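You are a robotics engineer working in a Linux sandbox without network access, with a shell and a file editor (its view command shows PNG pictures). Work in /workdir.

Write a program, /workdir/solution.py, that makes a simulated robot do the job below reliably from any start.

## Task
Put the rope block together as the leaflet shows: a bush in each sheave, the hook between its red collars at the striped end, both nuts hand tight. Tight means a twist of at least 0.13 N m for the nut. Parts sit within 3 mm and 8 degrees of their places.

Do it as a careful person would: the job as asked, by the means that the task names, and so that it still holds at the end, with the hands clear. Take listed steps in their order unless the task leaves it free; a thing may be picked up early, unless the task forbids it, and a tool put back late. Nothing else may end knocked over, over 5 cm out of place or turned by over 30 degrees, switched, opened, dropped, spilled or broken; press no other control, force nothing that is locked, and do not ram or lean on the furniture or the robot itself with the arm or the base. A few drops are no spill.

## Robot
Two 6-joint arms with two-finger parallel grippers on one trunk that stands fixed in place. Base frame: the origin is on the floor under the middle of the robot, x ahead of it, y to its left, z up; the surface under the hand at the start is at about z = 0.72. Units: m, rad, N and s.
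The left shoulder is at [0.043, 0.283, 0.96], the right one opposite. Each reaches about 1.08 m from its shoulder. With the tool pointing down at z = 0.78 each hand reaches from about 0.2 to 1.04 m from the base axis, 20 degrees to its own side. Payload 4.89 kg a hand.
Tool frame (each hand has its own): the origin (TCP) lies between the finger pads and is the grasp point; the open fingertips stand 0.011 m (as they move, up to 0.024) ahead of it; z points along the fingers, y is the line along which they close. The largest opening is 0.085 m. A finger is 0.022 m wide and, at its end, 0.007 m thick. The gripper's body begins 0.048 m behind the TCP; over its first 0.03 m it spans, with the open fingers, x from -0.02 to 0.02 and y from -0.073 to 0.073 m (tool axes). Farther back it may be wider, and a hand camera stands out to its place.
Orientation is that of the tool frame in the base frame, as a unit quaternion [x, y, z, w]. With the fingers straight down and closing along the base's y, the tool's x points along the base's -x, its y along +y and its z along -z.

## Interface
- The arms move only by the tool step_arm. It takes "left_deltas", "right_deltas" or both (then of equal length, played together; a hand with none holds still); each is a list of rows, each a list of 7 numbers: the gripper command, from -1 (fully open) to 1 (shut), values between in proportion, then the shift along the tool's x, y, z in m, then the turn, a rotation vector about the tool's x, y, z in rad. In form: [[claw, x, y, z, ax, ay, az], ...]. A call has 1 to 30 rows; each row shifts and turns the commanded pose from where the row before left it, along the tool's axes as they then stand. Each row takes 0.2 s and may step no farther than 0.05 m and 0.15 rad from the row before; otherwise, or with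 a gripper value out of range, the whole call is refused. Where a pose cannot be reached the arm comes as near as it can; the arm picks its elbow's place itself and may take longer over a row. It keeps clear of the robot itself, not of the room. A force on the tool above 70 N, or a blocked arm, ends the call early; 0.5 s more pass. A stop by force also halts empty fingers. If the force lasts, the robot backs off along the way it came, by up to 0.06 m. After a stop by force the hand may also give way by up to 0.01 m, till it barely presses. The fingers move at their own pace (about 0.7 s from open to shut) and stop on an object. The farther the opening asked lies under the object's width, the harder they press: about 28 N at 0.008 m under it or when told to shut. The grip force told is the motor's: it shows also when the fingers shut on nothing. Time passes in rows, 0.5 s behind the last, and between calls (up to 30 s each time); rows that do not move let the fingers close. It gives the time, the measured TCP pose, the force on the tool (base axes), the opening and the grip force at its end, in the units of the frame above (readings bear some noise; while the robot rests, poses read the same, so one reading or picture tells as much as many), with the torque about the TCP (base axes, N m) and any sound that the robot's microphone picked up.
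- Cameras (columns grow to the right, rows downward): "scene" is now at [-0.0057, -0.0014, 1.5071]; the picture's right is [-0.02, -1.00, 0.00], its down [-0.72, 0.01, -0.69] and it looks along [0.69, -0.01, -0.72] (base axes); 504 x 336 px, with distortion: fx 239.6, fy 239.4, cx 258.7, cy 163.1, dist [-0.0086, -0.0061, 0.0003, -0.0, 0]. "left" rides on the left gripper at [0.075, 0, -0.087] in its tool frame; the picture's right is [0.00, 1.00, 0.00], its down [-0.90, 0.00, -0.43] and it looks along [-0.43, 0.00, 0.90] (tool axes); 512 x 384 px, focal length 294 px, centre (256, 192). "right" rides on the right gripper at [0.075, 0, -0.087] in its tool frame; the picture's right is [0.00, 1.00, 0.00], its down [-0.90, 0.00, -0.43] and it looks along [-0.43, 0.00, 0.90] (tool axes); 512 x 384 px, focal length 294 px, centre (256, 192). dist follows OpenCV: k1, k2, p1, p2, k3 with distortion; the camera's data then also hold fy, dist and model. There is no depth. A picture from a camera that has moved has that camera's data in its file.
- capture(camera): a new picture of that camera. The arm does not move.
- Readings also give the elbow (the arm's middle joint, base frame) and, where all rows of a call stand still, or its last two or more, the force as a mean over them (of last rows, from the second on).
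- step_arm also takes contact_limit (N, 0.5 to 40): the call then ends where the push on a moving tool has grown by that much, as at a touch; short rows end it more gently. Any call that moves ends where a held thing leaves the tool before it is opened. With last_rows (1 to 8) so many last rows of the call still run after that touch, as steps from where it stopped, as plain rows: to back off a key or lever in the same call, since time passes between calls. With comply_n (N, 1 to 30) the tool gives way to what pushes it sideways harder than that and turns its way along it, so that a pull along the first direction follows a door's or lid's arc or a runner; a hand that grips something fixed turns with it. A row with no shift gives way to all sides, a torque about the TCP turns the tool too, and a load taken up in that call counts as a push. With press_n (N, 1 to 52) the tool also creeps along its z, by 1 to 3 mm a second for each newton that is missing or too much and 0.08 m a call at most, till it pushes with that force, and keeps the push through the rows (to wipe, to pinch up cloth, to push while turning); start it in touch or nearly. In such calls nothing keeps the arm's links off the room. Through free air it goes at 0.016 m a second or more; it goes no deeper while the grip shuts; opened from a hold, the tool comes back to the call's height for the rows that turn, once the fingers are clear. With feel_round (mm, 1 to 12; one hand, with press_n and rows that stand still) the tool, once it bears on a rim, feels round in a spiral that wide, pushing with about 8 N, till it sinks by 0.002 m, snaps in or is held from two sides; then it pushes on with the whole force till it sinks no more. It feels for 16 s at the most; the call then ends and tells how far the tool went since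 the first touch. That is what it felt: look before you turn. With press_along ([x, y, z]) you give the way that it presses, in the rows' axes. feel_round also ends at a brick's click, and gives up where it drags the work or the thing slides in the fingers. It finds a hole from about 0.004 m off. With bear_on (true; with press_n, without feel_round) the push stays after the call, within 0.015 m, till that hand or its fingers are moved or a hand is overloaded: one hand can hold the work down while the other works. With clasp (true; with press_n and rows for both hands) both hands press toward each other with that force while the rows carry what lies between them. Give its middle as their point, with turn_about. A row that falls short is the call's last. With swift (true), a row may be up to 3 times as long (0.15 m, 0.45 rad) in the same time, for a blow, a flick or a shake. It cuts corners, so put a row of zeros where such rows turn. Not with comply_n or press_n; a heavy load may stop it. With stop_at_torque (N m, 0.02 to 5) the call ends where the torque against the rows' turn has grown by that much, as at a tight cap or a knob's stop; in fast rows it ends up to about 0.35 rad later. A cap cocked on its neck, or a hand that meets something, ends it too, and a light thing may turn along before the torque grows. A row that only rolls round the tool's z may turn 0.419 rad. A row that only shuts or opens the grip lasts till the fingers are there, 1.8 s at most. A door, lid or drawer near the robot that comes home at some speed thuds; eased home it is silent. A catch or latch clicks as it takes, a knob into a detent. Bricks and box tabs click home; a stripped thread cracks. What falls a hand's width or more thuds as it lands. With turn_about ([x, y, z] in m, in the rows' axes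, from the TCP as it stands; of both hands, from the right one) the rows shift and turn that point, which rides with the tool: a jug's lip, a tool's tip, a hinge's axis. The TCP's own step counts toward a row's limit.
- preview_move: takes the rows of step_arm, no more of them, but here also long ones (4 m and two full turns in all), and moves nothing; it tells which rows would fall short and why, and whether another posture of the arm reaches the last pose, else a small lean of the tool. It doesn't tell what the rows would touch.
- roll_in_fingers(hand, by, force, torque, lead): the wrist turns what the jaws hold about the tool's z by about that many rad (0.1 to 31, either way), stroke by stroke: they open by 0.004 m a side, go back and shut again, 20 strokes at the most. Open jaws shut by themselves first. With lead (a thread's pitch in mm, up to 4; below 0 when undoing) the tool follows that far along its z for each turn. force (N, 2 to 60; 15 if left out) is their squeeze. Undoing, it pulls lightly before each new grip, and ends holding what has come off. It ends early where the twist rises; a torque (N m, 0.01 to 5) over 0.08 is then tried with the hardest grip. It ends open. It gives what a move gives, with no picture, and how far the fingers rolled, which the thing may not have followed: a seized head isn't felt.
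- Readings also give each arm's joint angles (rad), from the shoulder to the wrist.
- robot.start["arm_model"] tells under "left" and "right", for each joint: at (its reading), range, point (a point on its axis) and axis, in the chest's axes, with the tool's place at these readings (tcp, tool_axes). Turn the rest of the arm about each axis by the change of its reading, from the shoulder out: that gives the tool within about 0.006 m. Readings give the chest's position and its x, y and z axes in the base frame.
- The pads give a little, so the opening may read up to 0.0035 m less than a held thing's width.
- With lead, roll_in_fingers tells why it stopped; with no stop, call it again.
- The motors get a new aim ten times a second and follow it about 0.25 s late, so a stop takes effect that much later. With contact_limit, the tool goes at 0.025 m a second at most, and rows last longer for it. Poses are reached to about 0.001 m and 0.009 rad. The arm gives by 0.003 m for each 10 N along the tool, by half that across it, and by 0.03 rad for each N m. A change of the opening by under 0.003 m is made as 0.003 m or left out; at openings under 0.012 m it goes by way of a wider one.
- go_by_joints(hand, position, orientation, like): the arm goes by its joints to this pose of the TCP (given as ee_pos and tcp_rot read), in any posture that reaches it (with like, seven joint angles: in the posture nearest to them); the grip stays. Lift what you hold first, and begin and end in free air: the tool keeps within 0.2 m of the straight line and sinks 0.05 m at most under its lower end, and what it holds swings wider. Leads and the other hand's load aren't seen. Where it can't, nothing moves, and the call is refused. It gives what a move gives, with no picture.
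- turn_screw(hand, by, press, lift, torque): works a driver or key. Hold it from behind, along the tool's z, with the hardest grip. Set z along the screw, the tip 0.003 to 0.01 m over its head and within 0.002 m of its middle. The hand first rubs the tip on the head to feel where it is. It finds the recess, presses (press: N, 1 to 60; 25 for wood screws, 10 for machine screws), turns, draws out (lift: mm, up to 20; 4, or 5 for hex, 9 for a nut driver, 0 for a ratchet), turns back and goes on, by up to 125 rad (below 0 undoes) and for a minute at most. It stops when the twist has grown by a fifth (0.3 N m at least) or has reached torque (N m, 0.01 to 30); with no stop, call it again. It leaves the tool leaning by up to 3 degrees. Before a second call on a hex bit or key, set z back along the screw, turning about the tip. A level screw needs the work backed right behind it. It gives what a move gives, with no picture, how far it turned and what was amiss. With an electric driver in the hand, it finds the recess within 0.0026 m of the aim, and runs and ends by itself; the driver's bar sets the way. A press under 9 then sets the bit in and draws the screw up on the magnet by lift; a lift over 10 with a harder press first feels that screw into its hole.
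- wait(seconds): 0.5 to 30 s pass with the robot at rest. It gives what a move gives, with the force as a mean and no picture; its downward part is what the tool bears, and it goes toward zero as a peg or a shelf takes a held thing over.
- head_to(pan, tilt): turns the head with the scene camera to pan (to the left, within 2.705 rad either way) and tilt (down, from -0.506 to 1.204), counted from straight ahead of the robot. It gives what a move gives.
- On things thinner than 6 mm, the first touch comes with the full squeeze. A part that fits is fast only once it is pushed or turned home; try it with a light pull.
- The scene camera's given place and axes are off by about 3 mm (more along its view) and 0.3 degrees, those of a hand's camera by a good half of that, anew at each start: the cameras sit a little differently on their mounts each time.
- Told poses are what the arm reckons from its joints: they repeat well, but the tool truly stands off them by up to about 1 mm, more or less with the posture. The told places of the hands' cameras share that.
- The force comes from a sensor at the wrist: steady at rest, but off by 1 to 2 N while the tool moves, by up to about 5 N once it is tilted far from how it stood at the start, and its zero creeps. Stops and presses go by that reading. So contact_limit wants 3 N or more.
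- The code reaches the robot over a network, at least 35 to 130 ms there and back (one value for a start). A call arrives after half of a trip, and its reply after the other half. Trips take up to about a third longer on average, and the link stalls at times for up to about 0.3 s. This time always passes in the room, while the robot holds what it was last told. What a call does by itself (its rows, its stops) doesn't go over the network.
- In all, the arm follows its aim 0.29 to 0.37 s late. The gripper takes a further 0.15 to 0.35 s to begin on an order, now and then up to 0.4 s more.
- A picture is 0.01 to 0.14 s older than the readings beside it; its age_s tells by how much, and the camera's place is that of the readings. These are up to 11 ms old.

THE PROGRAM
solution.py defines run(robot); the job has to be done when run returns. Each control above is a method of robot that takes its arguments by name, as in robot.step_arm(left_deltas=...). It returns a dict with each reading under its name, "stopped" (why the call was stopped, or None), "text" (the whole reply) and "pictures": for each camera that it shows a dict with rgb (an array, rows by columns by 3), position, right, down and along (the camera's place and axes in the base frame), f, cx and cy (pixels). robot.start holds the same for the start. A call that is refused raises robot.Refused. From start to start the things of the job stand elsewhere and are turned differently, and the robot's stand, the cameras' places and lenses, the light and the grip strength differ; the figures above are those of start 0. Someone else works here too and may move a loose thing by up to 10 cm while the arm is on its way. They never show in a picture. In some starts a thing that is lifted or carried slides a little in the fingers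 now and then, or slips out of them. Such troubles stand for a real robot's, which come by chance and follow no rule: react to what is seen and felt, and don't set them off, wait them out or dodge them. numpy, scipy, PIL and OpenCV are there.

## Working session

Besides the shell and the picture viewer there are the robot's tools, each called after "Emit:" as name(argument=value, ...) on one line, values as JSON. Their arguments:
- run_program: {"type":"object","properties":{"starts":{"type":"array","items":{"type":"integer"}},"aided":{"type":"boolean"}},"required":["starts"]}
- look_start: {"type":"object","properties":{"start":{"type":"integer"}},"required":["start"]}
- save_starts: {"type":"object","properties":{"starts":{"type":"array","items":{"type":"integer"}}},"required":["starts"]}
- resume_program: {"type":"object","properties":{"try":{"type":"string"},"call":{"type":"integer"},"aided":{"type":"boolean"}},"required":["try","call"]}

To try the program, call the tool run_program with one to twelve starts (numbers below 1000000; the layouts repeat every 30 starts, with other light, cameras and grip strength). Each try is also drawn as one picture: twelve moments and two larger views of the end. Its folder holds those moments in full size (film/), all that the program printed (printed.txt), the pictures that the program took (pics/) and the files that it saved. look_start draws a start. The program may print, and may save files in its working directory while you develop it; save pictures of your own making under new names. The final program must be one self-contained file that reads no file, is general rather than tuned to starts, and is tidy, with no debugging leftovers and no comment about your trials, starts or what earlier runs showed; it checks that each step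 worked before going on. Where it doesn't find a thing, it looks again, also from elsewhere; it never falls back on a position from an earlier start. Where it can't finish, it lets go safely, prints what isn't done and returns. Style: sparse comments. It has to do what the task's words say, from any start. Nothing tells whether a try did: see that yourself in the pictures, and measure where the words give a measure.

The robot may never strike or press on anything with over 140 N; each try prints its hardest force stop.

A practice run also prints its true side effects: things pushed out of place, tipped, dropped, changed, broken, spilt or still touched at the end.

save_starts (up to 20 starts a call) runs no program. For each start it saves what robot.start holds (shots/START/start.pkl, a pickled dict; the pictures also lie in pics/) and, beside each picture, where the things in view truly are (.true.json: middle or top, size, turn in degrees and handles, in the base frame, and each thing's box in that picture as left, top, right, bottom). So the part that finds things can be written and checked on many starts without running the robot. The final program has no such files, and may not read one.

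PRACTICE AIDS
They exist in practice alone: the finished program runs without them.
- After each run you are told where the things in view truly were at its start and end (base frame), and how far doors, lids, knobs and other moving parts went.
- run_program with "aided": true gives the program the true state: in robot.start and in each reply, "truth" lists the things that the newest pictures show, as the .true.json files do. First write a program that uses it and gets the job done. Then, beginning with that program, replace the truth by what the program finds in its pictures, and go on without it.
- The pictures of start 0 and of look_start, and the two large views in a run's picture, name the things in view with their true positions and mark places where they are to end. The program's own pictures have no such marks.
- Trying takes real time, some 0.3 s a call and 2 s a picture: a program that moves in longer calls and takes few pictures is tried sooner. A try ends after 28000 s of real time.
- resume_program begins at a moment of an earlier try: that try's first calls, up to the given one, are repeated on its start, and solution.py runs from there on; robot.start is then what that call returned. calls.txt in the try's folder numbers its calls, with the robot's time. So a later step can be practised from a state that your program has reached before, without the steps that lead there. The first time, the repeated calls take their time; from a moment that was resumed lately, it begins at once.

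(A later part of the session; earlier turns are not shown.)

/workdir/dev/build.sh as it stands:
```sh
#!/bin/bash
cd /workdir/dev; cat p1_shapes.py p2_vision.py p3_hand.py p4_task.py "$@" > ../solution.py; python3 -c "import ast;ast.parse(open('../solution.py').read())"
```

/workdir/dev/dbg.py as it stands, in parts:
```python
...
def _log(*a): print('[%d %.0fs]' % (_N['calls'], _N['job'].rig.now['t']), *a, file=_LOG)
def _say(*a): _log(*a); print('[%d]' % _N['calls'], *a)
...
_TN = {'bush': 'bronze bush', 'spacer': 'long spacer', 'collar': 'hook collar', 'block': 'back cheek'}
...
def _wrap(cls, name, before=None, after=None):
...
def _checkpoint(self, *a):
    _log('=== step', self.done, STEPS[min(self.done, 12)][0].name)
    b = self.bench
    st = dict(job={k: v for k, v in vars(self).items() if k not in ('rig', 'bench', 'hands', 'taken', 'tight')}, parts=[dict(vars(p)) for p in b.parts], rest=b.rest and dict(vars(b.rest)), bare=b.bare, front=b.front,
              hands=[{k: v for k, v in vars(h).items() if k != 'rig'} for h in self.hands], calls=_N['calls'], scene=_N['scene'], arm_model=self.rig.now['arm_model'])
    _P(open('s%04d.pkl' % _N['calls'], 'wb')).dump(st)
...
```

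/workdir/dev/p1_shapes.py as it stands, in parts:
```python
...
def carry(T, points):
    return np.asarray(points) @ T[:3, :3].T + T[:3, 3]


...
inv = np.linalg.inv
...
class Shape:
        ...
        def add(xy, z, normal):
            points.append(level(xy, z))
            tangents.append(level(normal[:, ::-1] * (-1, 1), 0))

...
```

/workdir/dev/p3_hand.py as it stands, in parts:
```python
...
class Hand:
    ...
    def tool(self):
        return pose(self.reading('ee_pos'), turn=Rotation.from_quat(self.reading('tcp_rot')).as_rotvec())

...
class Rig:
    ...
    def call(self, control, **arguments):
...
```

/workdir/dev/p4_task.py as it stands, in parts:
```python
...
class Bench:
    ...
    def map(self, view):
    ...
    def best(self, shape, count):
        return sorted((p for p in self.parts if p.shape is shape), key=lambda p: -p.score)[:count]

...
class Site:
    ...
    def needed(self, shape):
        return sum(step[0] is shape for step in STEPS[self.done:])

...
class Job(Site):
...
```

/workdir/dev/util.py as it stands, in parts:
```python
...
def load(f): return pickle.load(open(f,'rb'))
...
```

```bash
cd /workdir/runs; sed -n '/=== step 3 sheave/,/=== step 4/p' 026_start15/log.txt | cut -c1-170 | head -60; echo; sed -n '/=== step 5 hook/,/=== step 6/p' 026_start21/log.txt | cut -c1-170 | grep -v "lower\|rest" | head -50
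```

```text
[126 208s] === step 3 sheave
[126 208s] take sheave left [601. 352. 720.] twist -7 spare 0.370
[128 211s]   refit sheave m0.96 s1.00 c1.00 at [603.3 355.  719.9] 0.0 err [ 0.3 -0.  -0.1] tilt 0
[131 218s]   lower False left -0.7 xy [ 0.   -0.06] [0.5, 0.1, 0.0]
[132 218s]   refit sheave m0.93 s1.00 c0.97 at [603.5 354.9 720. ] 0.0 err [ 0.5 -0.1  0. ] tilt 0
[133 220s]   lower False left 0.1 xy [ 0.   -0.06] [0.4, -0.3, 0.7]
[135 222s]   refit sheave m0.88 s0.89 c0.98 at [603.6 354.8 719.9] 0.0 err [ 0.6 -0.2 -0.1] tilt 0
[135 222s]   gap 0.0567
[136 224s]    stopped: stopped in row 5 (left hand): the held thing left the tool; the commanded pose is now the measured one
[136 224s] TROUBLE the sheave slipped out of the fingers
[140 228s] === step 3 sheave
[142 233s]   block OK back cheek m0.91 s0.81 c0.00 at [740.4   8.4 719.5] 165.4 err [ 0.7 -0.6 -0.5] tilt 0 dyaw -0.6
[142 233s]   on_pin NO sheave m0.14 s0.94 c0.02 at [740.4   9.1 735.1] 165.4 err [ 149.6 -166.8   15.1] tilt 0 off [ 0.16 -0.68 11.59] tilt 1.2 swing -0.0
[142 233s] take sheave left [604. 355. 719.] twist -7 spare 0.369
[144 236s]   refit sheave m0.95 s1.00 c1.00 at [603.6 354.8 719.9] 0.0 err [ 0.6 -0.2 -0.1] tilt 0
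[146 242s]   lower False left -0.3 xy [ 0.14 -0.01] [0.5, -0.2, 0.4]
[147 242s]   refit sheave m0.94 s1.00 c0.97 at [603.5 354.9 720. ] 0.0 err [ 0.5 -0.1 -0. ] tilt 0
[148 244s]   lower False left 0.2 xy [0.14 0.19] [-0.3, 0.5, 0.7]
[150 245s]   refit sheave m0.86 s0.88 c0.97 at [603.6 355.2 719.9] 0.0 err [ 0.6  0.2 -0.1] tilt 0
[150 245s]   gap 0.0567
[151 247s]    stopped: stopped in row 5 (left hand): the held thing left the tool; the commanded pose is now the measured one
[151 247s] TROUBLE the sheave slipped out of the fingers
[155 251s] === step 3 sheave
[157 256s]   block OK back cheek m0.90 s0.81 c0.00 at [740.4   8.7 719.3] 165.5 err [ 0.6 -0.3 -0.7] tilt 0 dyaw -0.5
[157 256s]   on_pin NO sheave m0.14 s0.94 c0.02 at [741.1   9.2 733.4] 165.5 err [ 150.2 -166.8   13.4] tilt 0 off [-0.53 -0.72 10.15] tilt 0.7 swing -0.0
[157 256s] take sheave left [603. 355. 719.] twist -7 spare 0.369
[159 259s]   refit sheave m0.96 s1.00 c0.99 at [603.7 355.  719.9] 0.0 err [ 0.7 -0.  -0.1] tilt 0
[161 265s]   lower False left 1.1 xy [-0.05 -0.15] [0.5, 0.4, 0.3]
[162 265s]   refit sheave m0.93 s1.00 c0.97 at [603.5 355.1 720. ] 0.0 err [ 0.5  0.1 -0. ] tilt 0
[163 267s]   lower False left -0.3 xy [-0.15 -0.25] [0.0, 0.5, 0.0]
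[165 268s]   refit sheave m0.88 s0.89 c0.96 at [603.6 354.9 719.9] 0.0 err [ 0.6 -0.1 -0.1] tilt 0
[165 268s]   gap 0.0567
[167 272s]    stopped: stopped in row 5 (left hand): the held thing left the tool; the commanded pose is now the measured one
[167 272s] TROUBLE the sheave slipped out of the fingers
[171 277s] === step 3 sheave
[173 281s]   block OK back cheek m0.88 s0.82 c1.00 at [740.5   8.4 719.8] 165.4 err [ 0.7 -0.6 -0.2] tilt 0 dyaw -0.6
[173 281s]   on_pin NO sheave m0.14 s0.94 c0.01 at [740.5   9.1 735.6] 165.4 err [ 149.6 -166.8   15.6] tilt 0 off [ 0.17 -0.67 11.76] tilt 1.1 swing -0.0
[190 310s] survey () top [0.53 0.05] 0.0 missing [] []
[190 310s] take sheave left [631. 272. 720.] twist 1 spare 0.325
[193 316s]   refit sheave m0.94 s1.00 c0.99 at [631.4 272.3 719.9] 0.0 err [ 0.4  0.3 -0.1] tilt 0
[196 323s]   lower False left -0.1 xy [ 0.02 -0.01] [0.2, -0.1, 0.2]
[197 323s]   refit sheave m0.91 s1.00 c0.97 at [631.5 272.2 720. ] -0.0 err [ 0.5  0.2 -0. ] tilt 0
[198 325s]   lower False left 0.2 xy [-0.18  0.09] [0.4, 0.2, 0.4]
[200 327s]   refit sheave m0.89 s0.89 c0.98 at [631.4 272.4 719.9] -0.0 err [ 0.4  0.4 -0.1] tilt 0
[200 327s]   gap 0.0573
[203 332s]   held sheave m0.87 s0.89 c0.86 at [743.2 -75.  812.7] -14.9 err [ 0.3  0.  -0.3] tilt 0 moved [-0.01  0.01  0.02] tilt 0.3 gap 0.0573
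[203 332s]   block OK back cheek m0.92 s0.81 c0.93 at [740.5   8.6 719.8] 165.5 err [ 0.8 -0.4 -0.2] tilt 0 dyaw -0.5
[205 337s]   lower False left 0.4 xy [ 0.19 -0.07] [0.5, -0.1, -1.8]
[207 340s]   home [ 0.51 -0.57] -> [ 0.61 -0.47] dyaw -0.30 n 2
[208 342s]   rest [ 0.7   0.6  -2.   -0.09  0.09  0.02] z 765.8
[209 344s]   lower False left -0.6 xy [ 0.21 -0.12] [0.5, 0.1, -1.8]
[210 346s]   rest [ 0.7  -0.1  -1.9   0.    0.09  0.03] z 758.5
[211 347s]   lower False left -0.1 xy [ 0.01 -0.12] [0.5, -0.1, -1.4]
[212 349s]   lower False left 1.2 xy [ 0.31 -0.12] [0.0, 0.1, 0.2]
[217 354s]   block OK back cheek m0.92 s0.81 c0.00 at [740.4   8.5 719.7] 165.5 err [ 0.6 -0.5 -0.3] tilt 0 dyaw -0.5
[217 354s]   on_pin YES sheave m0.95 s0.85 c0.98 at [741.    8.3 724.2] 165.5 err [0.  0.3 0.2] tilt 0 off [-0.7   0.02  0.56] tilt 0.1 swing -0.0
[217 354s] === step 4 middle plate

[169 295s] === step 5 hook
[169 295s] shift hook
[169 295s] take hook right [ 898. -120.  719.] twist -163 spare 0.004
[172 304s]   refit hook m0.97 s1.00 c1.00 at [ 897.5 -120.7  719.9] 170.9 err [ 0.7 -0.  -0.1] tilt 0 dyaw -0.1
[175 309s]   refit hook m0.96 s0.86 c1.00 at [ 897.4 -120.8  719.9] 170.9 err [ 0.6 -0.2 -0.1] tilt 0 dyaw -0.1
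[178 313s]   refit hook m0.95 s0.68 c0.93 at [ 897.3 -120.3  719.9] 171.6 err [ 0.5 -0.1 -0.1] tilt 0 dyaw 0.6
[178 313s]   gap 0.0128
[179 314s]    stopped: stopped in row 5 (right hand): the held thing left the tool; the commanded pose is now the measured one
[179 314s] TROUBLE the hook slipped out of the fingers
[184 324s] === step 5 hook
[184 324s] shift hook
[184 324s] take hook right [ 901. -129.  719.] twist -152 spare 0.058
[186 330s]   refit hook m0.93 s1.00 c0.99 at [ 900.7 -129.   719.9] -180.0 err [ 0.7 -0.  -0.1] tilt 0 dyaw 0.0
[190 336s]   refit hook m0.95 s0.85 c1.00 at [ 900.4 -129.4  719.9] -180.0 err [ 0.4 -0.4 -0.1] tilt 0 dyaw 0.0
[193 340s]   refit hook m0.95 s0.67 c0.95 at [ 900.8 -129.4  719.9] -179.4 err [ 0.8  0.2 -0.1] tilt 0 dyaw 0.6
[193 340s]   gap 0.0124
[195 346s]    stopped: stopped in row 17 (right hand): the held thing left the tool; the commanded pose is now the measured one
[195 346s] TROUBLE the hook slipped out of the fingers
[199 352s] === step 5 hook
[199 352s] take hook left [713.   5. 720.] twist 8 spare 0.090
[202 361s]   refit hook m0.93 s1.00 c1.00 at [712.9   3.7 720. ] -53.5 err [ 0.5  1.1 -0. ] tilt 0 dyaw 0.5
[206 368s]   refit hook m0.96 s0.85 c1.00 at [712.7   3.7 719.9] -53.5 err [ 0.2  1.1 -0.1] tilt 0 dyaw 0.5
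[209 372s]   refit hook m0.94 s0.68 c0.98 at [711.9   2.5 720. ] -52.7 err [-0.1  1.3 -0. ] tilt 0 dyaw 0.3
[209 372s]   gap 0.0128
[212 378s] TROUBLE the hook has slid in the fingers
[212 378s]   held hook m0.92 s0.67 c0.95 at [670.3 161.5 811.3] 52.3 err [-1.2  0.9 -0.5] tilt 4 dyaw 0.3 moved [0. 0. 0.] tilt 0.2 gap 0.0128
[217 393s] === step 5 hook
[220 397s]   block OK back cheek m0.75 s0.48 c0.00 at [711.2 158.  719.7] 52.3 err [ 0.1 -0.7 -0.3] tilt 0 dyaw 0.3
[220 397s]   on_pin NO hook m0.15 s0.90 c0.02 at [751.6 210.9 734.4] 78.2 err [ 18.4 282.9  10.4] tilt 0 dyaw 131.2 off [ 0.56  0.42 -1.25] tilt 5.4 swing 25.9
[237 427s] survey () top [0.53 0.18] -1.0 missing [] []
[237 427s] take hook left [713.   3. 720.] twist 9 spare 0.089
[240 434s]   refit hook m0.94 s1.00 c0.99 at [712.2   2.8 719.9] -52.5 err [-0.6  0.7 -0.1] tilt 0 dyaw 0.5
[244 441s]   refit hook m0.95 s0.85 c1.00 at [712.8   2.6 720. ] -52.6 err [-0.1  0.4 -0. ] tilt 0 dyaw 0.4
[247 445s]   refit hook m0.93 s0.68 c0.98 at [712.4   2.2 720. ] -51.2 err [ 0.2  0.7 -0. ] tilt 0 dyaw -0.2
[247 445s]   gap 0.0128
[250 451s]   held hook m0.94 s0.68 c0.96 at [671.2 161.8 810.5] 52.3 err [-0.7  0.2  0.4] tilt 0 dyaw 0.3 moved [-0.05 -0.05 -0.  ] tilt 0.0 gap 0.0128
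[250 451s]   block OK back cheek m0.85 s0.49 c0.00 at [711.5 158.8 719.8] 52.3 err [ 0.4  0.1 -0.2] tilt 0 dyaw 0.3
[252 454s]   home [-0.38 -0.21] -> [-0.38 -0.21] dyaw 0.01 n 0
[255 462s]   rub hook 1.0 [-0.5  0.2 -0.4] [-0.8, 0.5, -1.4]
[264 481s]   block OK back cheek m0.78 s0.49 c0.00 at [711.2 158.6 719.7] 52.7 err [ 0.1 -0.  -0.3] tilt 0 dyaw -0.3
[264 481s]   on_pin YES hook m0.94 s0.88 c1.00 at [751.1 210.5 736.2] 52.1 err [-0.5  0.3 -0.2] tilt 5 dyaw 0.1 off [-0.52 -0.24  0.49] tilt 4.6 swing -0.5
[264 481s] === step 6 collar
```

```bash
cd /workdir/runs; for d in 026_*; do echo "$d rubs $(grep -c ' rub ' $d/log.txt) $(grep ' rub ' $d/log.txt | awk '{print $4}' | tr '\n' ' ') | min block m: $(grep 'block OK' $d/log.txt | grep -o ' m[0-9.]* s' | sort | head -1) | min on_pin: $(grep 'on_pin YES' $d/log.txt | grep -o 'YES [a-z ]* m[0-9.]*' | awk '{print $NF,$2}' | sort | head -2 | tr '\n' ' ') fails $(grep -c FAILED $d/log.txt) tight: $(grep 'roll 0.30' $d/log.txt | awk '{print $5,$6}' | tr '\n' ' ')"; done; grep -h "stopped:" 026_*/log.txt | cut -d' ' -f3- | sed 's/[0-9.]\+/N/g' | sort | uniq -c | sort -rn | cut -c1-260
```

```text
026_start15 rubs 7 bush hook hook hook hook spacer bush  | min block m:  m0.68 s | min on_pin: m0.76 collar m0.77 spacer  fails 0 tight: 0.22 True 0.22 True 
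026_start16 rubs 2 hook hook  | min block m:  m0.66 s | min on_pin: m0.83 collar m0.86 sheave  fails 0 tight: 0.22 True 0.22 True 
026_start18 rubs 1 middle  | min block m:  m0.70 s | min on_pin: m0.67 collar m0.83 sheave  fails 0 tight: 0.22 True 0.22 True 
026_start19 rubs 1 bush  | min block m:  m0.71 s | min on_pin: m0.79 collar m0.84 sheave  fails 0 tight: 0.22 True 0.22 True 
026_start20 rubs 2 bush nut  | min block m:  m0.71 s | min on_pin: m0.74 spacer m0.85 nut  fails 0 tight: 0.22 True 0.22 True 
026_start21 rubs 3 hook front front  | min block m:  m0.75 s | min on_pin: m0.82 collar m0.91 bush  fails 0 tight: 0.22 True 0.22 True 
026_start23 rubs 2 spacer front  | min block m:  m0.68 s | min on_pin: m0.84 collar m0.86 spacer  fails 0 tight: 0.22 True 0.22 True 
026_start24 rubs 2 bush nut  | min block m:  m0.73 s | min on_pin: m0.78 collar m0.82 spacer  fails 0 tight: 0.22 True 0.22 True 
026_start25 rubs 4 collar bush front front  | min block m:  m0.76 s | min on_pin: m0.76 collar m0.82 spacer  fails 0 tight: 0.22 True 0.22 True 
026_start26 rubs 1 bush  | min block m:  m0.77 s | min on_pin: m0.81 collar m0.83 spacer  fails 0 tight: 0.22 True 0.22 True 
026_start27 rubs 3 spacer bush nut  | min block m:  m0.69 s | min on_pin: m0.74 spacer m0.84 collar  fails 0 tight: 0.22 True 0.22 True 
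026_start28 rubs 0  | min block m:  m0.65 s | min on_pin: m0.67 collar m0.70 sheave  fails 0 tight: 0.22 True 0.22 True 
     48    stopped: the twist at the wrist rose to the torque asked for
      4    stopped: stopped in row N (right hand): the held thing left the tool; the commanded pose is now the measured one
      4    stopped: stopped in row N (left hand): the held thing left the tool; the commanded pose is now the measured one
```

```bash
cd /workdir/runs; grep -h "TROUBLE" 01[367]_*/log.txt 02[56]_*/log.txt | cut -d' ' -f4- | sort | uniq -c | sort -rn; for f in 017_*/log.txt 026_start2[13]/log.txt; do grep -H -B2 -A9 "\(nut\|bush\|spacer\|collar\) slipped" $f | grep "stopped\|take \|TROUBLE\|survey" | cut -c1-170; done; python3 - <<'E'
import re
for s,n in ((21,461),(23,370)):
    L=open(f'/workdir/runs/026_start{s}/calls.txt').read().split('\n')
    for l in L:
        m=re.match(r'\s*(\d+)',l)
        if m and n-2<=int(m.group(1))<=n: print(l[:260])
E
```

```text
     30 the block is not where it was
     10 the middle plate has slid in the fingers
      9 the spacer is out of reach
      9 the front cheek has slid in the fingers
      5 the sheave slipped out of the fingers
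      5 the hook is not where it was
      4 the hook has slid in the fingers
      3 the hook slipped out of the fingers
      3 the collar slipped out of the fingers
      3 the collar is not where it was
      2 the spacer is not where it was
      2 the sheave is not where it was
      2 the nut slipped out of the fingers
      2 the hook does not point along the block
      2 the front cheek slipped out of the fingers
      2 the bush is not where it was
      2 the bush has slid in the fingers
      1 the spacer slipped out of the fingers
      1 the spacer is not in its place
      1 the sheave has slid in the fingers
      1 the nut is not where it was
      1 the nut is not between the fingers
      1 the front cheek is not where it was
      1 the front cheek is not well between the fingers
      1 the front cheek is not between the fingers
017_start2/log.txt-[229 350s]    stopped: stopped in row 5 (right hand): the held thing left the tool; the commanded pose is now the measured one
017_start2/log.txt:[229 350s] TROUBLE the spacer slipped out of the fingers
017_start2/log.txt-[235 357s] take spacer right [696. -97. 719.] twist 59 spare 0.198
017_start3/log.txt-[49 88s]    stopped: stopped in row 1 (right hand): the held thing left the tool; the commanded pose is now the measured one
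017_start3/log.txt:[49 88s] TROUBLE the collar slipped out of the fingers
017_start3/log.txt-[55 95s] take collar right [ 800. -150.  720.] twist 5 spare 0.123
017_start6/log.txt-[230 362s]    stopped: stopped in row 5 (right hand): the held thing left the tool; the commanded pose is now the measured one
017_start6/log.txt:[230 362s] TROUBLE the collar slipped out of the fingers
017_start6/log.txt-[236 370s] take collar right [ 713. -340.  719.] twist -40 spare 0.255
017_start9/log.txt-[50 85s]    stopped: stopped in row 5 (right hand): the held thing left the tool; the commanded pose is now the measured one
017_start9/log.txt:[50 85s] TROUBLE the collar slipped out of the fingers
017_start9/log.txt-[56 93s] take collar right [632. -44. 720.] twist -7 spare 0.228
026_start21/log.txt-[461 923s]    stopped: stopped in row 11 (left hand): the held thing left the tool; the commanded pose is now the measured one
026_start21/log.txt:[461 923s] TROUBLE the nut slipped out of the fingers
026_start21/log.txt-[467 934s] take nut left [672.  71. 720.] twist -84 spare 0.207
026_start23/log.txt-[370 582s]    stopped: stopped in row 7 (right hand): the held thing left the tool; the commanded pose is now the measured one
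026_start23/log.txt:[370 582s] TROUBLE the nut slipped out of the fingers
026_start23/log.txt-[376 590s] take nut left [ 711. -108.  720.] twist 1 spare 0.072
459 918.7 s capture
460 920.5 s step_arm
461 923.4 s step_arm
368 577.9 s capture
369 579.7 s step_arm
370 581.7 s step_arm
```

```bash
cd /workdir/dev && cp p4_task.py old/p4_v026.py; cp p2_vision.py old/p2_v026.py; cp p3_hand.py old/p3_v026.py; cp p1_shapes.py old/p1_v026.py
cat > e5.py <<'E'
# provoked drops
_D = {'armed': False, 'dropped': set(), 'rng': None, 'first': 0}
_play = Hand.play
def _dropping(self, rows, **limits):
    rows = np.array(rows)
    if _D['armed'] and self.load and np.linalg.norm(rows[:, :2].sum(0)) > 0.03:
        _D['armed'] = False
        k = int(_D['rng'].integers(len(rows) // 3, len(rows) + 2))
        rows = np.vstack([rows, np.zeros((6, 6))])[:k + 3][:30]
        claws = [float(np.clip(1 - 2 * w / self.WIDEST, -1, 1)) for w in (self.opening, self.gap + 0.005)]
        self.rig.call('step_arm', **{f'{self.side}_deltas': [[claws[i >= k], *map(float, r)] for i, r in enumerate(rows)]})
        _play(self, np.zeros((2, 6))); _play(self, np.zeros((1, 6)))
        _D['last'] = self.load
        _log('DROPPED', self.load.name, 'row', k, 'at', self.tool[:3, 3] * 1000)
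        return 'dropped'
    return _play(self, rows, **limits)
Hand.play = _dropping
def _arm(self, hand, step):
    if _D['rng'] is None:
        _D['rng'] = np.random.default_rng(int(self.block[0, 3] * 1e3) + SEED); _D['first'] = int(_D['rng'].integers(0, 6)) * 2 if FIRST is None else FIRST
    if self.done >= _D['first'] and self.done not in _D['dropped']:
        _D['dropped'].add(self.done); _D['armed'] = True
_wrap(Job, 'line_up', _arm)
def _landed(self, c, o, *a):
    shape = _D.pop('last', None)
    if shape is None: return
    tr = [t for t in self.rig.now.get('truth') or [] if t['name'] == _TN.get(shape.name, shape.name)]
    B = inv(self.block)
    _say('step', self.done, shape.name, 'landed', [(np.round(carry(B, t['centre']) * 1000).astype(int).tolist(), t['tilt']) for t in tr], 'known', len(self.bench.best(shape, 9)), 'of', self.needed(shape))
    if STOP and len(self.bench.best(shape, 9)) < self.needed(shape):
        _checkpoint(self)
        raise KeyError('odd landing')
_wrap(Job, 'recover', None, _landed)
Job.work = _work
SEED, FIRST, STOP = 0, None, True
E
./build.sh dbg.py e5.py
```

```text
(no output)
```

Emit:
run_program(starts=[29,1,2,3,4,5,7,8], aided=true)

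```text
start 29: the program ran to its end; ended at 186 s after 107 calls; force stops 0; side effects: none; picture: runs/027_start29/film.png
truly, at the start (base frame, m): back cheek middle [0.744, 0.114, 0.75], turned -124.0 degrees; middle plate middle [0.735, 0.366, 0.736], turned -92.0 degrees; front cheek middle [0.835, 0.342, 0.736], turned -92.0 degrees; sheave middle [0.613, 0.241, 0.728], turned -30.0 degrees; bronze bush middle [0.584, 0.074, 0.728], turned -83.0 degrees; long spacer middle [0.668, -0.24, 0.728], turned -160.0 degrees; hook collar middle [0.706, -0.012, 0.726], turned -127.0 degrees; sheave middle [0.619, 0.41, 0.728], turned 89.0 degrees; bronze bush middle [0.612, 0.007, 0.728], turned -113.0 degrees; long spacer middle [0.886, 0.16, 0.728], turned 80.0 degrees; hook collar middle [0.65, -0.082, 0.726], turned -119.0 degrees; hook middle [0.823, -0.099, 0.727], turned -106.0 degrees; nut middle [0.758, -0.213, 0.725], turned -111.0 degrees; nut middle [0.699, -0.108, 0.725], turned 120.0 degrees; plate rest middle [0.785, 0.353, 0.727], turned -92.0 degrees
truly, at the end (base frame, m): back cheek middle [0.744, 0.114, 0.75], turned -124.0 degrees; middle plate middle [0.735, 0.366, 0.736], turned -92.0 degrees; front cheek middle [0.835, 0.342, 0.736], turned -92.0 degrees; sheave middle [0.613, 0.241, 0.728], turned -30.0 degrees; bronze bush middle [0.584, 0.074, 0.728], turned -83.0 degrees; long spacer middle [0.668, -0.24, 0.728], turned -160.0 degrees; hook collar middle [0.706, -0.012, 0.726], turned -127.0 degrees; sheave middle [0.619, 0.41, 0.728], turned 89.0 degrees; bronze bush middle [0.749, 0.121, 0.732], turned -55.0 degrees; long spacer middle [0.777, 0.162, 0.732], turned 150.0 degrees; hook collar middle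 [0.712, 0.066, 0.73], turned -71.0 degrees; hook middle [0.823, -0.099, 0.727], turned -106.0 degrees; nut middle [0.699, -0.108, 0.725], turned 120.0 degrees; plate rest middle [0.785, 0.353, 0.727], turned -92.0 degrees
[102] Looking again: the bush slipped out of the fingers.
[106] step 2 bush landed [([130, -111, 8], 0), ([0, 0, 12], 0)] known 1 of 2
Stopped: 'odd landing'. Not done: putting on the bush, putting on the sheave, putting on the middle plate, putting on the hook, putting on the collar, putting on the spacer, putting on the bush, putting on the sheave, putting on the front cheek, putting on the nut, putting on the nut, tightening a nut, tightening a nut.
[107] END done 2

start 1: the program ran to its end; ended at 175 s after 107 calls; force stops 0; side effects: none; picture: runs/027_start1/film.png
truly, at the start (base frame, m): back cheek middle [0.679, 0.037, 0.75], turned 83.0 degrees; middle plate middle [0.711, 0.339, 0.736], turned -98.0 degrees; front cheek middle [0.808, 0.305, 0.736], turned -98.0 degrees; sheave middle [0.679, 0.224, 0.728], turned 3.0 degrees; bronze bush middle [0.632, -0.076, 0.728], turned -70.0 degrees; long spacer middle [0.766, 0.197, 0.728], turned -164.0 degrees; hook collar middle [0.804, -0.134, 0.726], turned -69.0 degrees; sheave middle [0.581, 0.216, 0.728], turned -88.0 degrees; bronze bush middle [0.573, -0.147, 0.728], turned -113.0 degrees; long spacer middle [0.591, 0.081, 0.728], turned -141.0 degrees; hook collar middle [0.825, -0.196, 0.726], turned -63.0 degrees; hook middle [0.811, -0.07, 0.727], turned -179.0 degrees; nut middle [0.66, -0.158, 0.725], turned -135.0 degrees; nut middle [0.806, -0.266, 0.725], turned 2.0 degrees; plate rest middle [0.759, 0.321, 0.727], turned -98.0 degrees
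truly, at the end (base frame, m): back cheek middle [0.678, 0.037, 0.75], turned 82.0 degrees; middle plate middle [0.711, 0.339, 0.736], turned -98.0 degrees; front cheek middle [0.808, 0.305, 0.736], turned -98.0 degrees; sheave middle [0.679, 0.224, 0.728], turned 3.0 degrees; bronze bush middle [0.631, -0.076, 0.728], turned -70.0 degrees; long spacer middle [0.766, 0.197, 0.728], turned -164.0 degrees; hook collar middle [0.804, -0.134, 0.726], turned -69.0 degrees; sheave middle [0.581, 0.216, 0.728], turned -88.0 degrees; bronze bush middle [0.66, -0.065, 0.73], turned -73.0 degrees; long spacer middle [0.671, -0.021, 0.732], turned -88.0 degrees; hook collar middle [0.686, 0.094, 0.73], turned 19.0 degrees; hook middle [0.811, -0.07, 0.727], turned -179.0 degrees; nut middle [0.66, -0.158, 0.725], turned -135.0 degrees; nut middle [0.806, -0.266, 0.725], turned 2.0 degrees; plate rest middle [0.759, 0.321, 0.727], turned -98.0 degrees; stove leg middle [0.677, 0.845, 0.808], turned -90.0 degrees
[102] Looking again: the bush slipped out of the fingers.
[106] step 2 bush landed [([-110, 32, 8], 0), ([-95, 5, 10], 90)] known 1 of 2
Stopped: 'odd landing'. Not done: putting on the bush, putting on the sheave, putting on the middle plate, putting on the hook, putting on the collar, putting on the spacer, putting on the bush, putting on the sheave, putting on the front cheek, putting on the nut, putting on the nut, tightening a nut, tightening a nut.
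[107] END done 2

start 2: the program ran to its end; ended at 346 s after 221 calls; force stops 0; side effects: none; picture: runs/027_start2/film.png
truly, at the start (base frame, m): back cheek middle [0.661, -0.145, 0.75], turned -5.0 degrees; middle plate middle [0.727, 0.198, 0.736], turned -120.0 degrees; front cheek middle [0.803, 0.131, 0.736], turned -120.0 degrees; sheave middle [0.596, 0.097, 0.728], turned -90.0 degrees; bronze bush middle [0.603, -0.218, 0.728], turned -118.0 degrees; long spacer middle [0.711, -0.032, 0.728], turned 75.0 degrees; hook collar middle [0.721, -0.213, 0.726], turned -89.0 degrees; sheave middle [0.629, 0.283, 0.728], turned -89.0 degrees; bronze bush middle [0.663, -0.257, 0.728], turned -144.0 degrees; long spacer middle [0.631, 0.033, 0.728], turned -18.0 degrees; hook collar middle [0.738, -0.289, 0.726], turned -90.0 degrees; hook middle [0.809, -0.237, 0.727], turned -86.0 degrees; nut middle [0.622, -0.408, 0.725], turned 90.0 degrees; nut middle [0.615, -0.305, 0.725], turned -136.0 degrees; plate rest middle [0.765, 0.164, 0.727], turned -120.0 degrees
truly, at the end (base frame, m): back cheek middle [0.661, -0.145, 0.75], turned -5.0 degrees; middle plate middle [0.686, -0.099, 0.732], turned -69.0 degrees; front cheek middle [0.803, 0.131, 0.736], turned -120.0 degrees; sheave middle [0.596, 0.097, 0.728], turned -90.0 degrees; bronze bush middle [0.603, -0.218, 0.728], turned -118.0 degrees; long spacer middle [0.603, -0.14, 0.732], turned 55.0 degrees; hook collar middle [0.721, -0.213, 0.726], turned -89.0 degrees; sheave middle [0.653, -0.145, 0.732], turned -72.0 degrees; bronze bush middle [0.653, -0.145, 0.732], turned -169.0 degrees; hook collar middle [0.72, -0.15, 0.73], turned -94.0 degrees; hook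 middle [0.809, -0.237, 0.727], turned -86.0 degrees; nut middle [0.622, -0.408, 0.725], turned 90.0 degrees; nut middle [0.615, -0.305, 0.725], turned -136.0 degrees; pan ring middle [0.785, 0.595, 0.724], turned -90.0 degrees; leg holder middle [0.735, 0.73, 0.738], turned -90.0 degrees
[96] Looking again: the bush is not where it was.
[111]    ['heard: thud']
[113] Looking again: the bush slipped out of the fingers.
[117] step 2 bush landed [([-44, -78, 8], 0), ([22, -115, 8], 0)] known 2 of 2
[156] Looking again: the sheave slipped out of the fingers.
[160] step 3 sheave landed [([-77, 236, 9], 0), ([23, -69, 9], 0)] known 2 of 2
[162] shift sheave
[216] Looking again: the middle plate slipped out of the fingers.
[220] step 4 middle plate landed [([29, 48, 13], 21)] known 0 of 1
Stopped: 'odd landing'. Not done: putting on the middle plate, putting on the hook, putting on the collar, putting on the spacer, putting on the bush, putting on the sheave, putting on the front cheek, putting on the nut, putting on the nut, tightening a nut, tightening a nut.
[221] END done 4

start 3: the program ran to its end; ended at 675 s after 410 calls; force stops 0; side effects: none; picture: runs/027_start3/film.png
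truly, at the start (base frame, m): back cheek middle [0.691, -0.163, 0.75], turned 178.0 degrees; middle plate middle [0.721, 0.194, 0.736], turned -100.0 degrees; front cheek middle [0.816, 0.157, 0.736], turned -100.0 degrees; sheave middle [0.633, -0.028, 0.728], turned -62.0 degrees; bronze bush middle [0.573, -0.166, 0.728], turned -81.0 degrees; long spacer middle [0.818, -0.051, 0.728], turned 1.0 degrees; hook collar middle [0.809, -0.169, 0.726], turned -88.0 degrees; sheave middle [0.613, 0.248, 0.728], turned -94.0 degrees; bronze bush middle [0.736, -0.335, 0.728], turned -117.0 degrees; long spacer middle [0.842, -0.099, 0.728], turned 128.0 degrees; hook collar middle [0.858, -0.186, 0.726], turned -78.0 degrees; hook middle [0.82, -0.291, 0.727], turned -88.0 degrees; nut middle [0.584, -0.246, 0.725], turned 10.0 degrees; nut middle [0.713, -0.236, 0.725], turned -66.0 degrees; plate rest middle [0.768, 0.175, 0.727], turned -100.0 degrees
truly, at the end (base frame, m): back cheek middle [0.691, -0.163, 0.75], turned 178.0 degrees; middle plate middle [0.716, -0.164, 0.743], turned 178.0 degrees; front cheek middle [0.816, 0.157, 0.736], turned -100.0 degrees; sheave middle [0.699, -0.163, 0.732], turned -94.0 degrees; long spacer middle [0.818, -0.051, 0.728], turned 1.0 degrees; hook collar middle [0.633, -0.162, 0.73], turned -105.0 degrees; sheave middle [0.613, 0.248, 0.728], turned -94.0 degrees; bronze bush middle [0.736, -0.335, 0.728], turned -117.0 degrees; long spacer middle [0.748, -0.165, 0.732], turned 112.0 degrees; hook collar middle [0.704, -0.32, 0.731], turned -113.0 degrees; hook middle [0.59, -0.161, 0.74], turned 178.0 degrees; nut middle [0.584, -0.246, 0.725], turned 10.0 degrees; pan ring middle [0.785, 0.595, 0.724], turned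 -90.0 degrees; leg holder middle [0.735, 0.73, 0.738], turned -90.0 degrees
[197] Looking again: the collar slipped out of the fingers.
[223] Looking again: the collar is not where it was.
[247] Looking again: the collar is not where it was.
[271] Looking again: the collar is not where it was.
[295] Looking again: the collar is not where it was.
[337] Looking again: the collar is not where it was.
[361] Looking again: the collar is not where it was.
[385] Looking again: the collar is not where it was.
[409] Stopped: the collar is not where it was. Not done: putting on the collar, putting on the spacer, putting on the bush, putting on the sheave, putting on the front cheek, putting on the nut, putting on the nut, tightening a nut, tightening a nut.
[410] END done 6

start 4: the program ran to its end; ended at 372 s after 233 calls; force stops 0; side effects: none; picture: runs/027_start4/film.png
truly, at the start (base frame, m): back cheek middle [0.683, -0.061, 0.75], turned -59.0 degrees; middle plate middle [0.762, 0.302, 0.736], turned -101.0 degrees; front cheek middle [0.857, 0.264, 0.736], turned -101.0 degrees; sheave middle [0.7, 0.169, 0.728], turned 17.0 degrees; bronze bush middle [0.637, -0.193, 0.728], turned -71.0 degrees; long spacer middle [0.555, -0.191, 0.728], turned -54.0 degrees; hook collar middle [0.786, -0.157, 0.726], turned -108.0 degrees; sheave middle [0.605, 0.185, 0.728], turned -103.0 degrees; bronze bush middle [0.587, -0.146, 0.728], turned -121.0 degrees; long spacer middle [0.796, 0.082, 0.728], turned -78.0 degrees; hook collar middle [0.683, -0.172, 0.726], turned -82.0 degrees; hook middle [0.814, -0.272, 0.727], turned 90.0 degrees; nut middle [0.643, -0.341, 0.725], turned -62.0 degrees; nut middle [0.61, -0.289, 0.725],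 turned -57.0 degrees; plate rest middle [0.809, 0.282, 0.727], turned -101.0 degrees; leaflet middle [1.031, -0.066, 0.853], turned -70.0 degrees
truly, at the end (base frame, m): back cheek middle [0.683, -0.06, 0.75], turned -59.0 degrees; middle plate middle [0.67, -0.039, 0.743], turned -59.0 degrees; front cheek middle [0.857, 0.264, 0.736], turned -101.0 degrees; bronze bush middle [0.637, -0.193, 0.728], turned -71.0 degrees; long spacer middle [0.555, -0.191, 0.728], turned -54.0 degrees; hook collar middle [0.763, -0.041, 0.731], turned -108.0 degrees; sheave middle [0.605, 0.185, 0.728], turned -103.0 degrees; hook collar middle [0.713, -0.11, 0.73], turned -156.0 degrees; hook middle [0.736, -0.146, 0.74], turned -59.0 degrees; nut middle [0.643, -0.341, 0.725], turned -62.0 degrees; nut middle [0.61, -0.289, 0.725], turned -57.0 degrees; stove leg middle [0.677, 0.795, 0.808], turned -90.0 degrees; pan ring middle [0.785, 0.645, 0.724], turned -90.0 degrees
[174] shift collar
[228] Looking again: the collar slipped out of the fingers.
[232] step 6 collar landed [([33, 79, 11], 90), ([66, 1, 10], 0)] known 0 of 1
Stopped: 'odd landing'. Not done: putting on the collar, putting on the spacer, putting on the bush, putting on the sheave, putting on the front cheek, putting on the nut, putting on the nut, tightening a nut, tightening a nut.
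[233] END done 6

start 5: the program ran to its end; ended at 783 s after 465 calls; force stops 0; side effects: none; picture: runs/027_start5/film.png
truly, at the start (base frame, m): back cheek middle [0.669, 0.004, 0.75], turned 117.0 degrees; middle plate middle [0.726, 0.173, 0.736], turned -88.0 degrees; front cheek middle [0.826, 0.157, 0.736], turned -88.0 degrees; sheave middle [0.75, 0.304, 0.728], turned -107.0 degrees; bronze bush middle [0.713, -0.175, 0.728], turned -105.0 degrees; long spacer middle [0.858, 0.042, 0.728], turned 164.0 degrees; hook collar middle [0.843, -0.011, 0.726], turned -78.0 degrees; sheave middle [0.666, 0.321, 0.728], turned -82.0 degrees; bronze bush middle [0.569, -0.205, 0.728], turned -118.0 degrees; long spacer middle [0.884, -0.169, 0.728], turned 80.0 degrees; hook collar middle [0.65, -0.151, 0.726], turned -116.0 degrees; hook middle [0.8, -0.155, 0.727], turned -110.0 degrees; nut middle [0.682, -0.296, 0.725], turned -118.0 degrees; nut middle [0.751, -0.251, 0.725], turned -128.0 degrees; plate rest middle [0.776, 0.164, 0.727], turned -88.0 degrees
truly, at the end (base frame, m): back cheek middle [0.669, 0.004, 0.75], turned 117.0 degrees; middle plate middle [0.68, -0.018, 0.743], turned 117.0 degrees; front cheek middle [0.613, -0.057, 0.722], turned 134.0 degrees; sheave middle [0.672, -0.003, 0.732], turned -170.0 degrees; bronze bush middle [0.672, -0.003, 0.753], turned 176.0 degrees; long spacer middle [0.696, -0.047, 0.753], turned 118.0 degrees; hook collar middle [0.642, 0.055, 0.757], turned -139.0 degrees; sheave middle [0.673, -0.003, 0.753], turned -145.0 degrees; hook collar middle [0.642, 0.055, 0.73], turned -151.0 degrees; hook middle [0.621, 0.092, 0.74], turned 118.0 degrees; stove leg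 middle [0.677, 0.845, 0.808], turned -90.0 degrees
[202] Looking again: the collar is not where it was.
[206] shift collar
[331] Looking again: the front cheek slipped out of the fingers.
[335] step 10 front cheek landed [([-21, 77, 3], 180)] known 1 of 1
[337] shift front cheek
[337] Looking again: the front cheek is out of reach.
[341] shift front cheek
[341] Looking again: the front cheek is out of reach.
[362] shift front cheek
[362] Looking again: the front cheek is out of reach.
[382] shift front cheek
[382] Looking again: the front cheek is out of reach.
[402] shift front cheek
[402] Looking again: the front cheek is out of reach.
[422] shift front cheek
[422] Looking again: the front cheek is out of reach.
[444] shift front cheek
[444] Looking again: the front cheek is out of reach.
[464] shift front cheek
[464] Stopped: the front cheek is out of reach. Not done: putting on the front cheek, putting on the nut, putting on the nut, tightening a nut, tightening a nut.
[465] END done 10

start 7: the program ran to its end; ended at 481 s after 298 calls; force stops 0; side effects: none; picture: runs/027_start7/film.png
truly, at the start (base frame, m): back cheek middle [0.732, -0.003, 0.75], turned -92.0 degrees; middle plate middle [0.712, 0.274, 0.736], turned -82.0 degrees; front cheek middle [0.814, 0.268, 0.736], turned -82.0 degrees; sheave middle [0.67, 0.144, 0.728], turned 19.0 degrees; bronze bush middle [0.712, -0.183, 0.728], turned -76.0 degrees; long spacer middle [0.669, -0.107, 0.728], turned -50.0 degrees; hook collar middle [0.838, -0.079, 0.726], turned -116.0 degrees; sheave middle [0.608, 0.309, 0.728], turned -80.0 degrees; bronze bush middle [0.583, -0.27, 0.728], turned -67.0 degrees; long spacer middle [0.613, -0.007, 0.728], turned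 -102.0 degrees; hook collar middle [0.694, -0.27, 0.726], turned -76.0 degrees; hook middle [0.811, -0.194, 0.727], turned -100.0 degrees; nut middle [0.628, -0.242, 0.725], turned -94.0 degrees; nut middle [0.698, -0.35, 0.725], turned -123.0 degrees; plate rest middle [0.763, 0.27, 0.727], turned -82.0 degrees; leaflet middle [1.026, -0.076, 0.853], turned -103.0 degrees
truly, at the end (base frame, m): back cheek middle [0.732, -0.003, 0.75], turned -92.0 degrees; middle plate middle [0.733, 0.022, 0.743], turned -92.0 degrees; front cheek middle [0.799, 0.266, 0.736], turned -83.0 degrees; sheave middle [0.732, 0.005, 0.732], turned 77.0 degrees; bronze bush middle [0.733, 0.032, 0.753], turned -28.0 degrees; hook collar middle [0.73, -0.061, 0.73], turned -41.0 degrees; sheave middle [0.608, 0.309, 0.728], turned -80.0 degrees; long spacer middle [0.734, 0.055, 0.753], turned -117.0 degrees; hook collar middle [0.73, -0.061, 0.757], turned 44.0 degrees; hook middle [0.73, -0.104, 0.74], turned -92.0 degrees; nut middle [0.628, -0.242, 0.725], turned -94.0 degrees; nut middle [0.698, -0.35, 0.725], turned -123.0 degrees; stove leg middle [0.677, 0.795, 0.808], turned -90.0 degrees; pan ring middle [0.785, 0.645, 0.724], turned -90.0 degrees; plate rest middle [0.76, 0.269, 0.727], turned -81.0 degrees
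[209] Looking again: the collar slipped out of the fingers.
[213] step 6 collar landed [([66, 0, 10], 0), ([91, 40, 6], 0)] known 1 of 1
[250] Looking again: the spacer slipped out of the fingers.
[254] step 7 spacer landed [([-51, 0, 12], 0), ([-8, -48, 8], 0)] known 1 of 1
[293] Looking again: the bush slipped out of the fingers.
[297] step 8 bush landed [([-26, 0, 33], 0), ([1, 0, 12], 0)] known 0 of 1
Stopped: 'odd landing'. Not done: putting on the bush, putting on the sheave, putting on the front cheek, putting on the nut, putting on the nut, tightening a nut, tightening a nut.
[298] END done 8

start 8: the program ran to its end; ended at 260 s after 159 calls; force stops 0; side effects: none; picture: runs/027_start8/film.png
truly, at the start (base frame, m): back cheek middle [0.631, -0.02, 0.75], turned -115.0 degrees; middle plate middle [0.755, 0.18, 0.736], turned -89.0 degrees; front cheek middle [0.856, 0.162, 0.736], turned -89.0 degrees; sheave middle [0.594, 0.169, 0.728], turned -70.0 degrees; bronze bush middle [0.667, -0.193, 0.728], turned -61.0 degrees; long spacer middle [0.745, -0.389, 0.728], turned -140.0 degrees; hook collar middle [0.745, -0.1, 0.726], turned -63.0 degrees; sheave middle [0.672, 0.296, 0.728], turned -90.0 degrees; bronze bush middle [0.738, -0.287, 0.728], turned -57.0 degrees; long spacer middle [0.788, -0.012, 0.728], turned -65.0 degrees; hook collar middle [0.698, -0.145, 0.726], turned 156.0 degrees; hook middle [0.831, -0.255, 0.727], turned -102.0 degrees; nut middle [0.621, -0.347, 0.725], turned -29.0 degrees; nut middle [0.742, -0.225, 0.725], turned -54.0 degrees; plate rest middle [0.806, 0.17, 0.727], turned -89.0 degrees
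truly, at the end (base frame, m): back cheek middle [0.632, -0.02, 0.75], turned -116.0 degrees; middle plate middle [0.556, 0.014, 0.722], turned -121.0 degrees; front cheek middle [0.856, 0.162, 0.736], turned -89.0 degrees; sheave middle [0.636, -0.013, 0.732], turned -48.0 degrees; bronze bush middle [0.667, -0.193, 0.728], turned -61.0 degrees; long spacer middle [0.745, -0.389, 0.728], turned -140.0 degrees; hook collar middle [0.606, -0.072, 0.73], turned -14.0 degrees; sheave middle [0.672, 0.296, 0.728], turned -90.0 degrees; bronze bush middle [0.635, -0.012, 0.732], turned 7.0 degrees; long spacer middle [0.657, 0.033, 0.732], turned -16.0 degrees; hook collar middle [0.698, -0.145, 0.726], turned 156.0 degrees; hook middle [0.831, -0.255, 0.727], turned -102.0 degrees; nut middle [0.621, -0.347, 0.725], turned -29.0 degrees; nut middle [0.742, -0.225, 0.725], turned -54.0 degrees; stove leg middle [0.677, 0.795, 0.808], turned -90.0 degrees; stove leg middle [0.732, 0.795, 0.808], turned -90.0 degrees
[154] Looking again: the middle plate slipped out of the fingers.
[158] step 4 middle plate landed [([10, -83, 3], 0)] known 0 of 1
Stopped: 'odd landing'. Not done: putting on the middle plate, putting on the hook, putting on the collar, putting on the spacer, putting on the bush, putting on the sheave, putting on the front cheek, putting on the nut, putting on the nut, tightening a nut, tightening a nut.
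[159] END done 4
```

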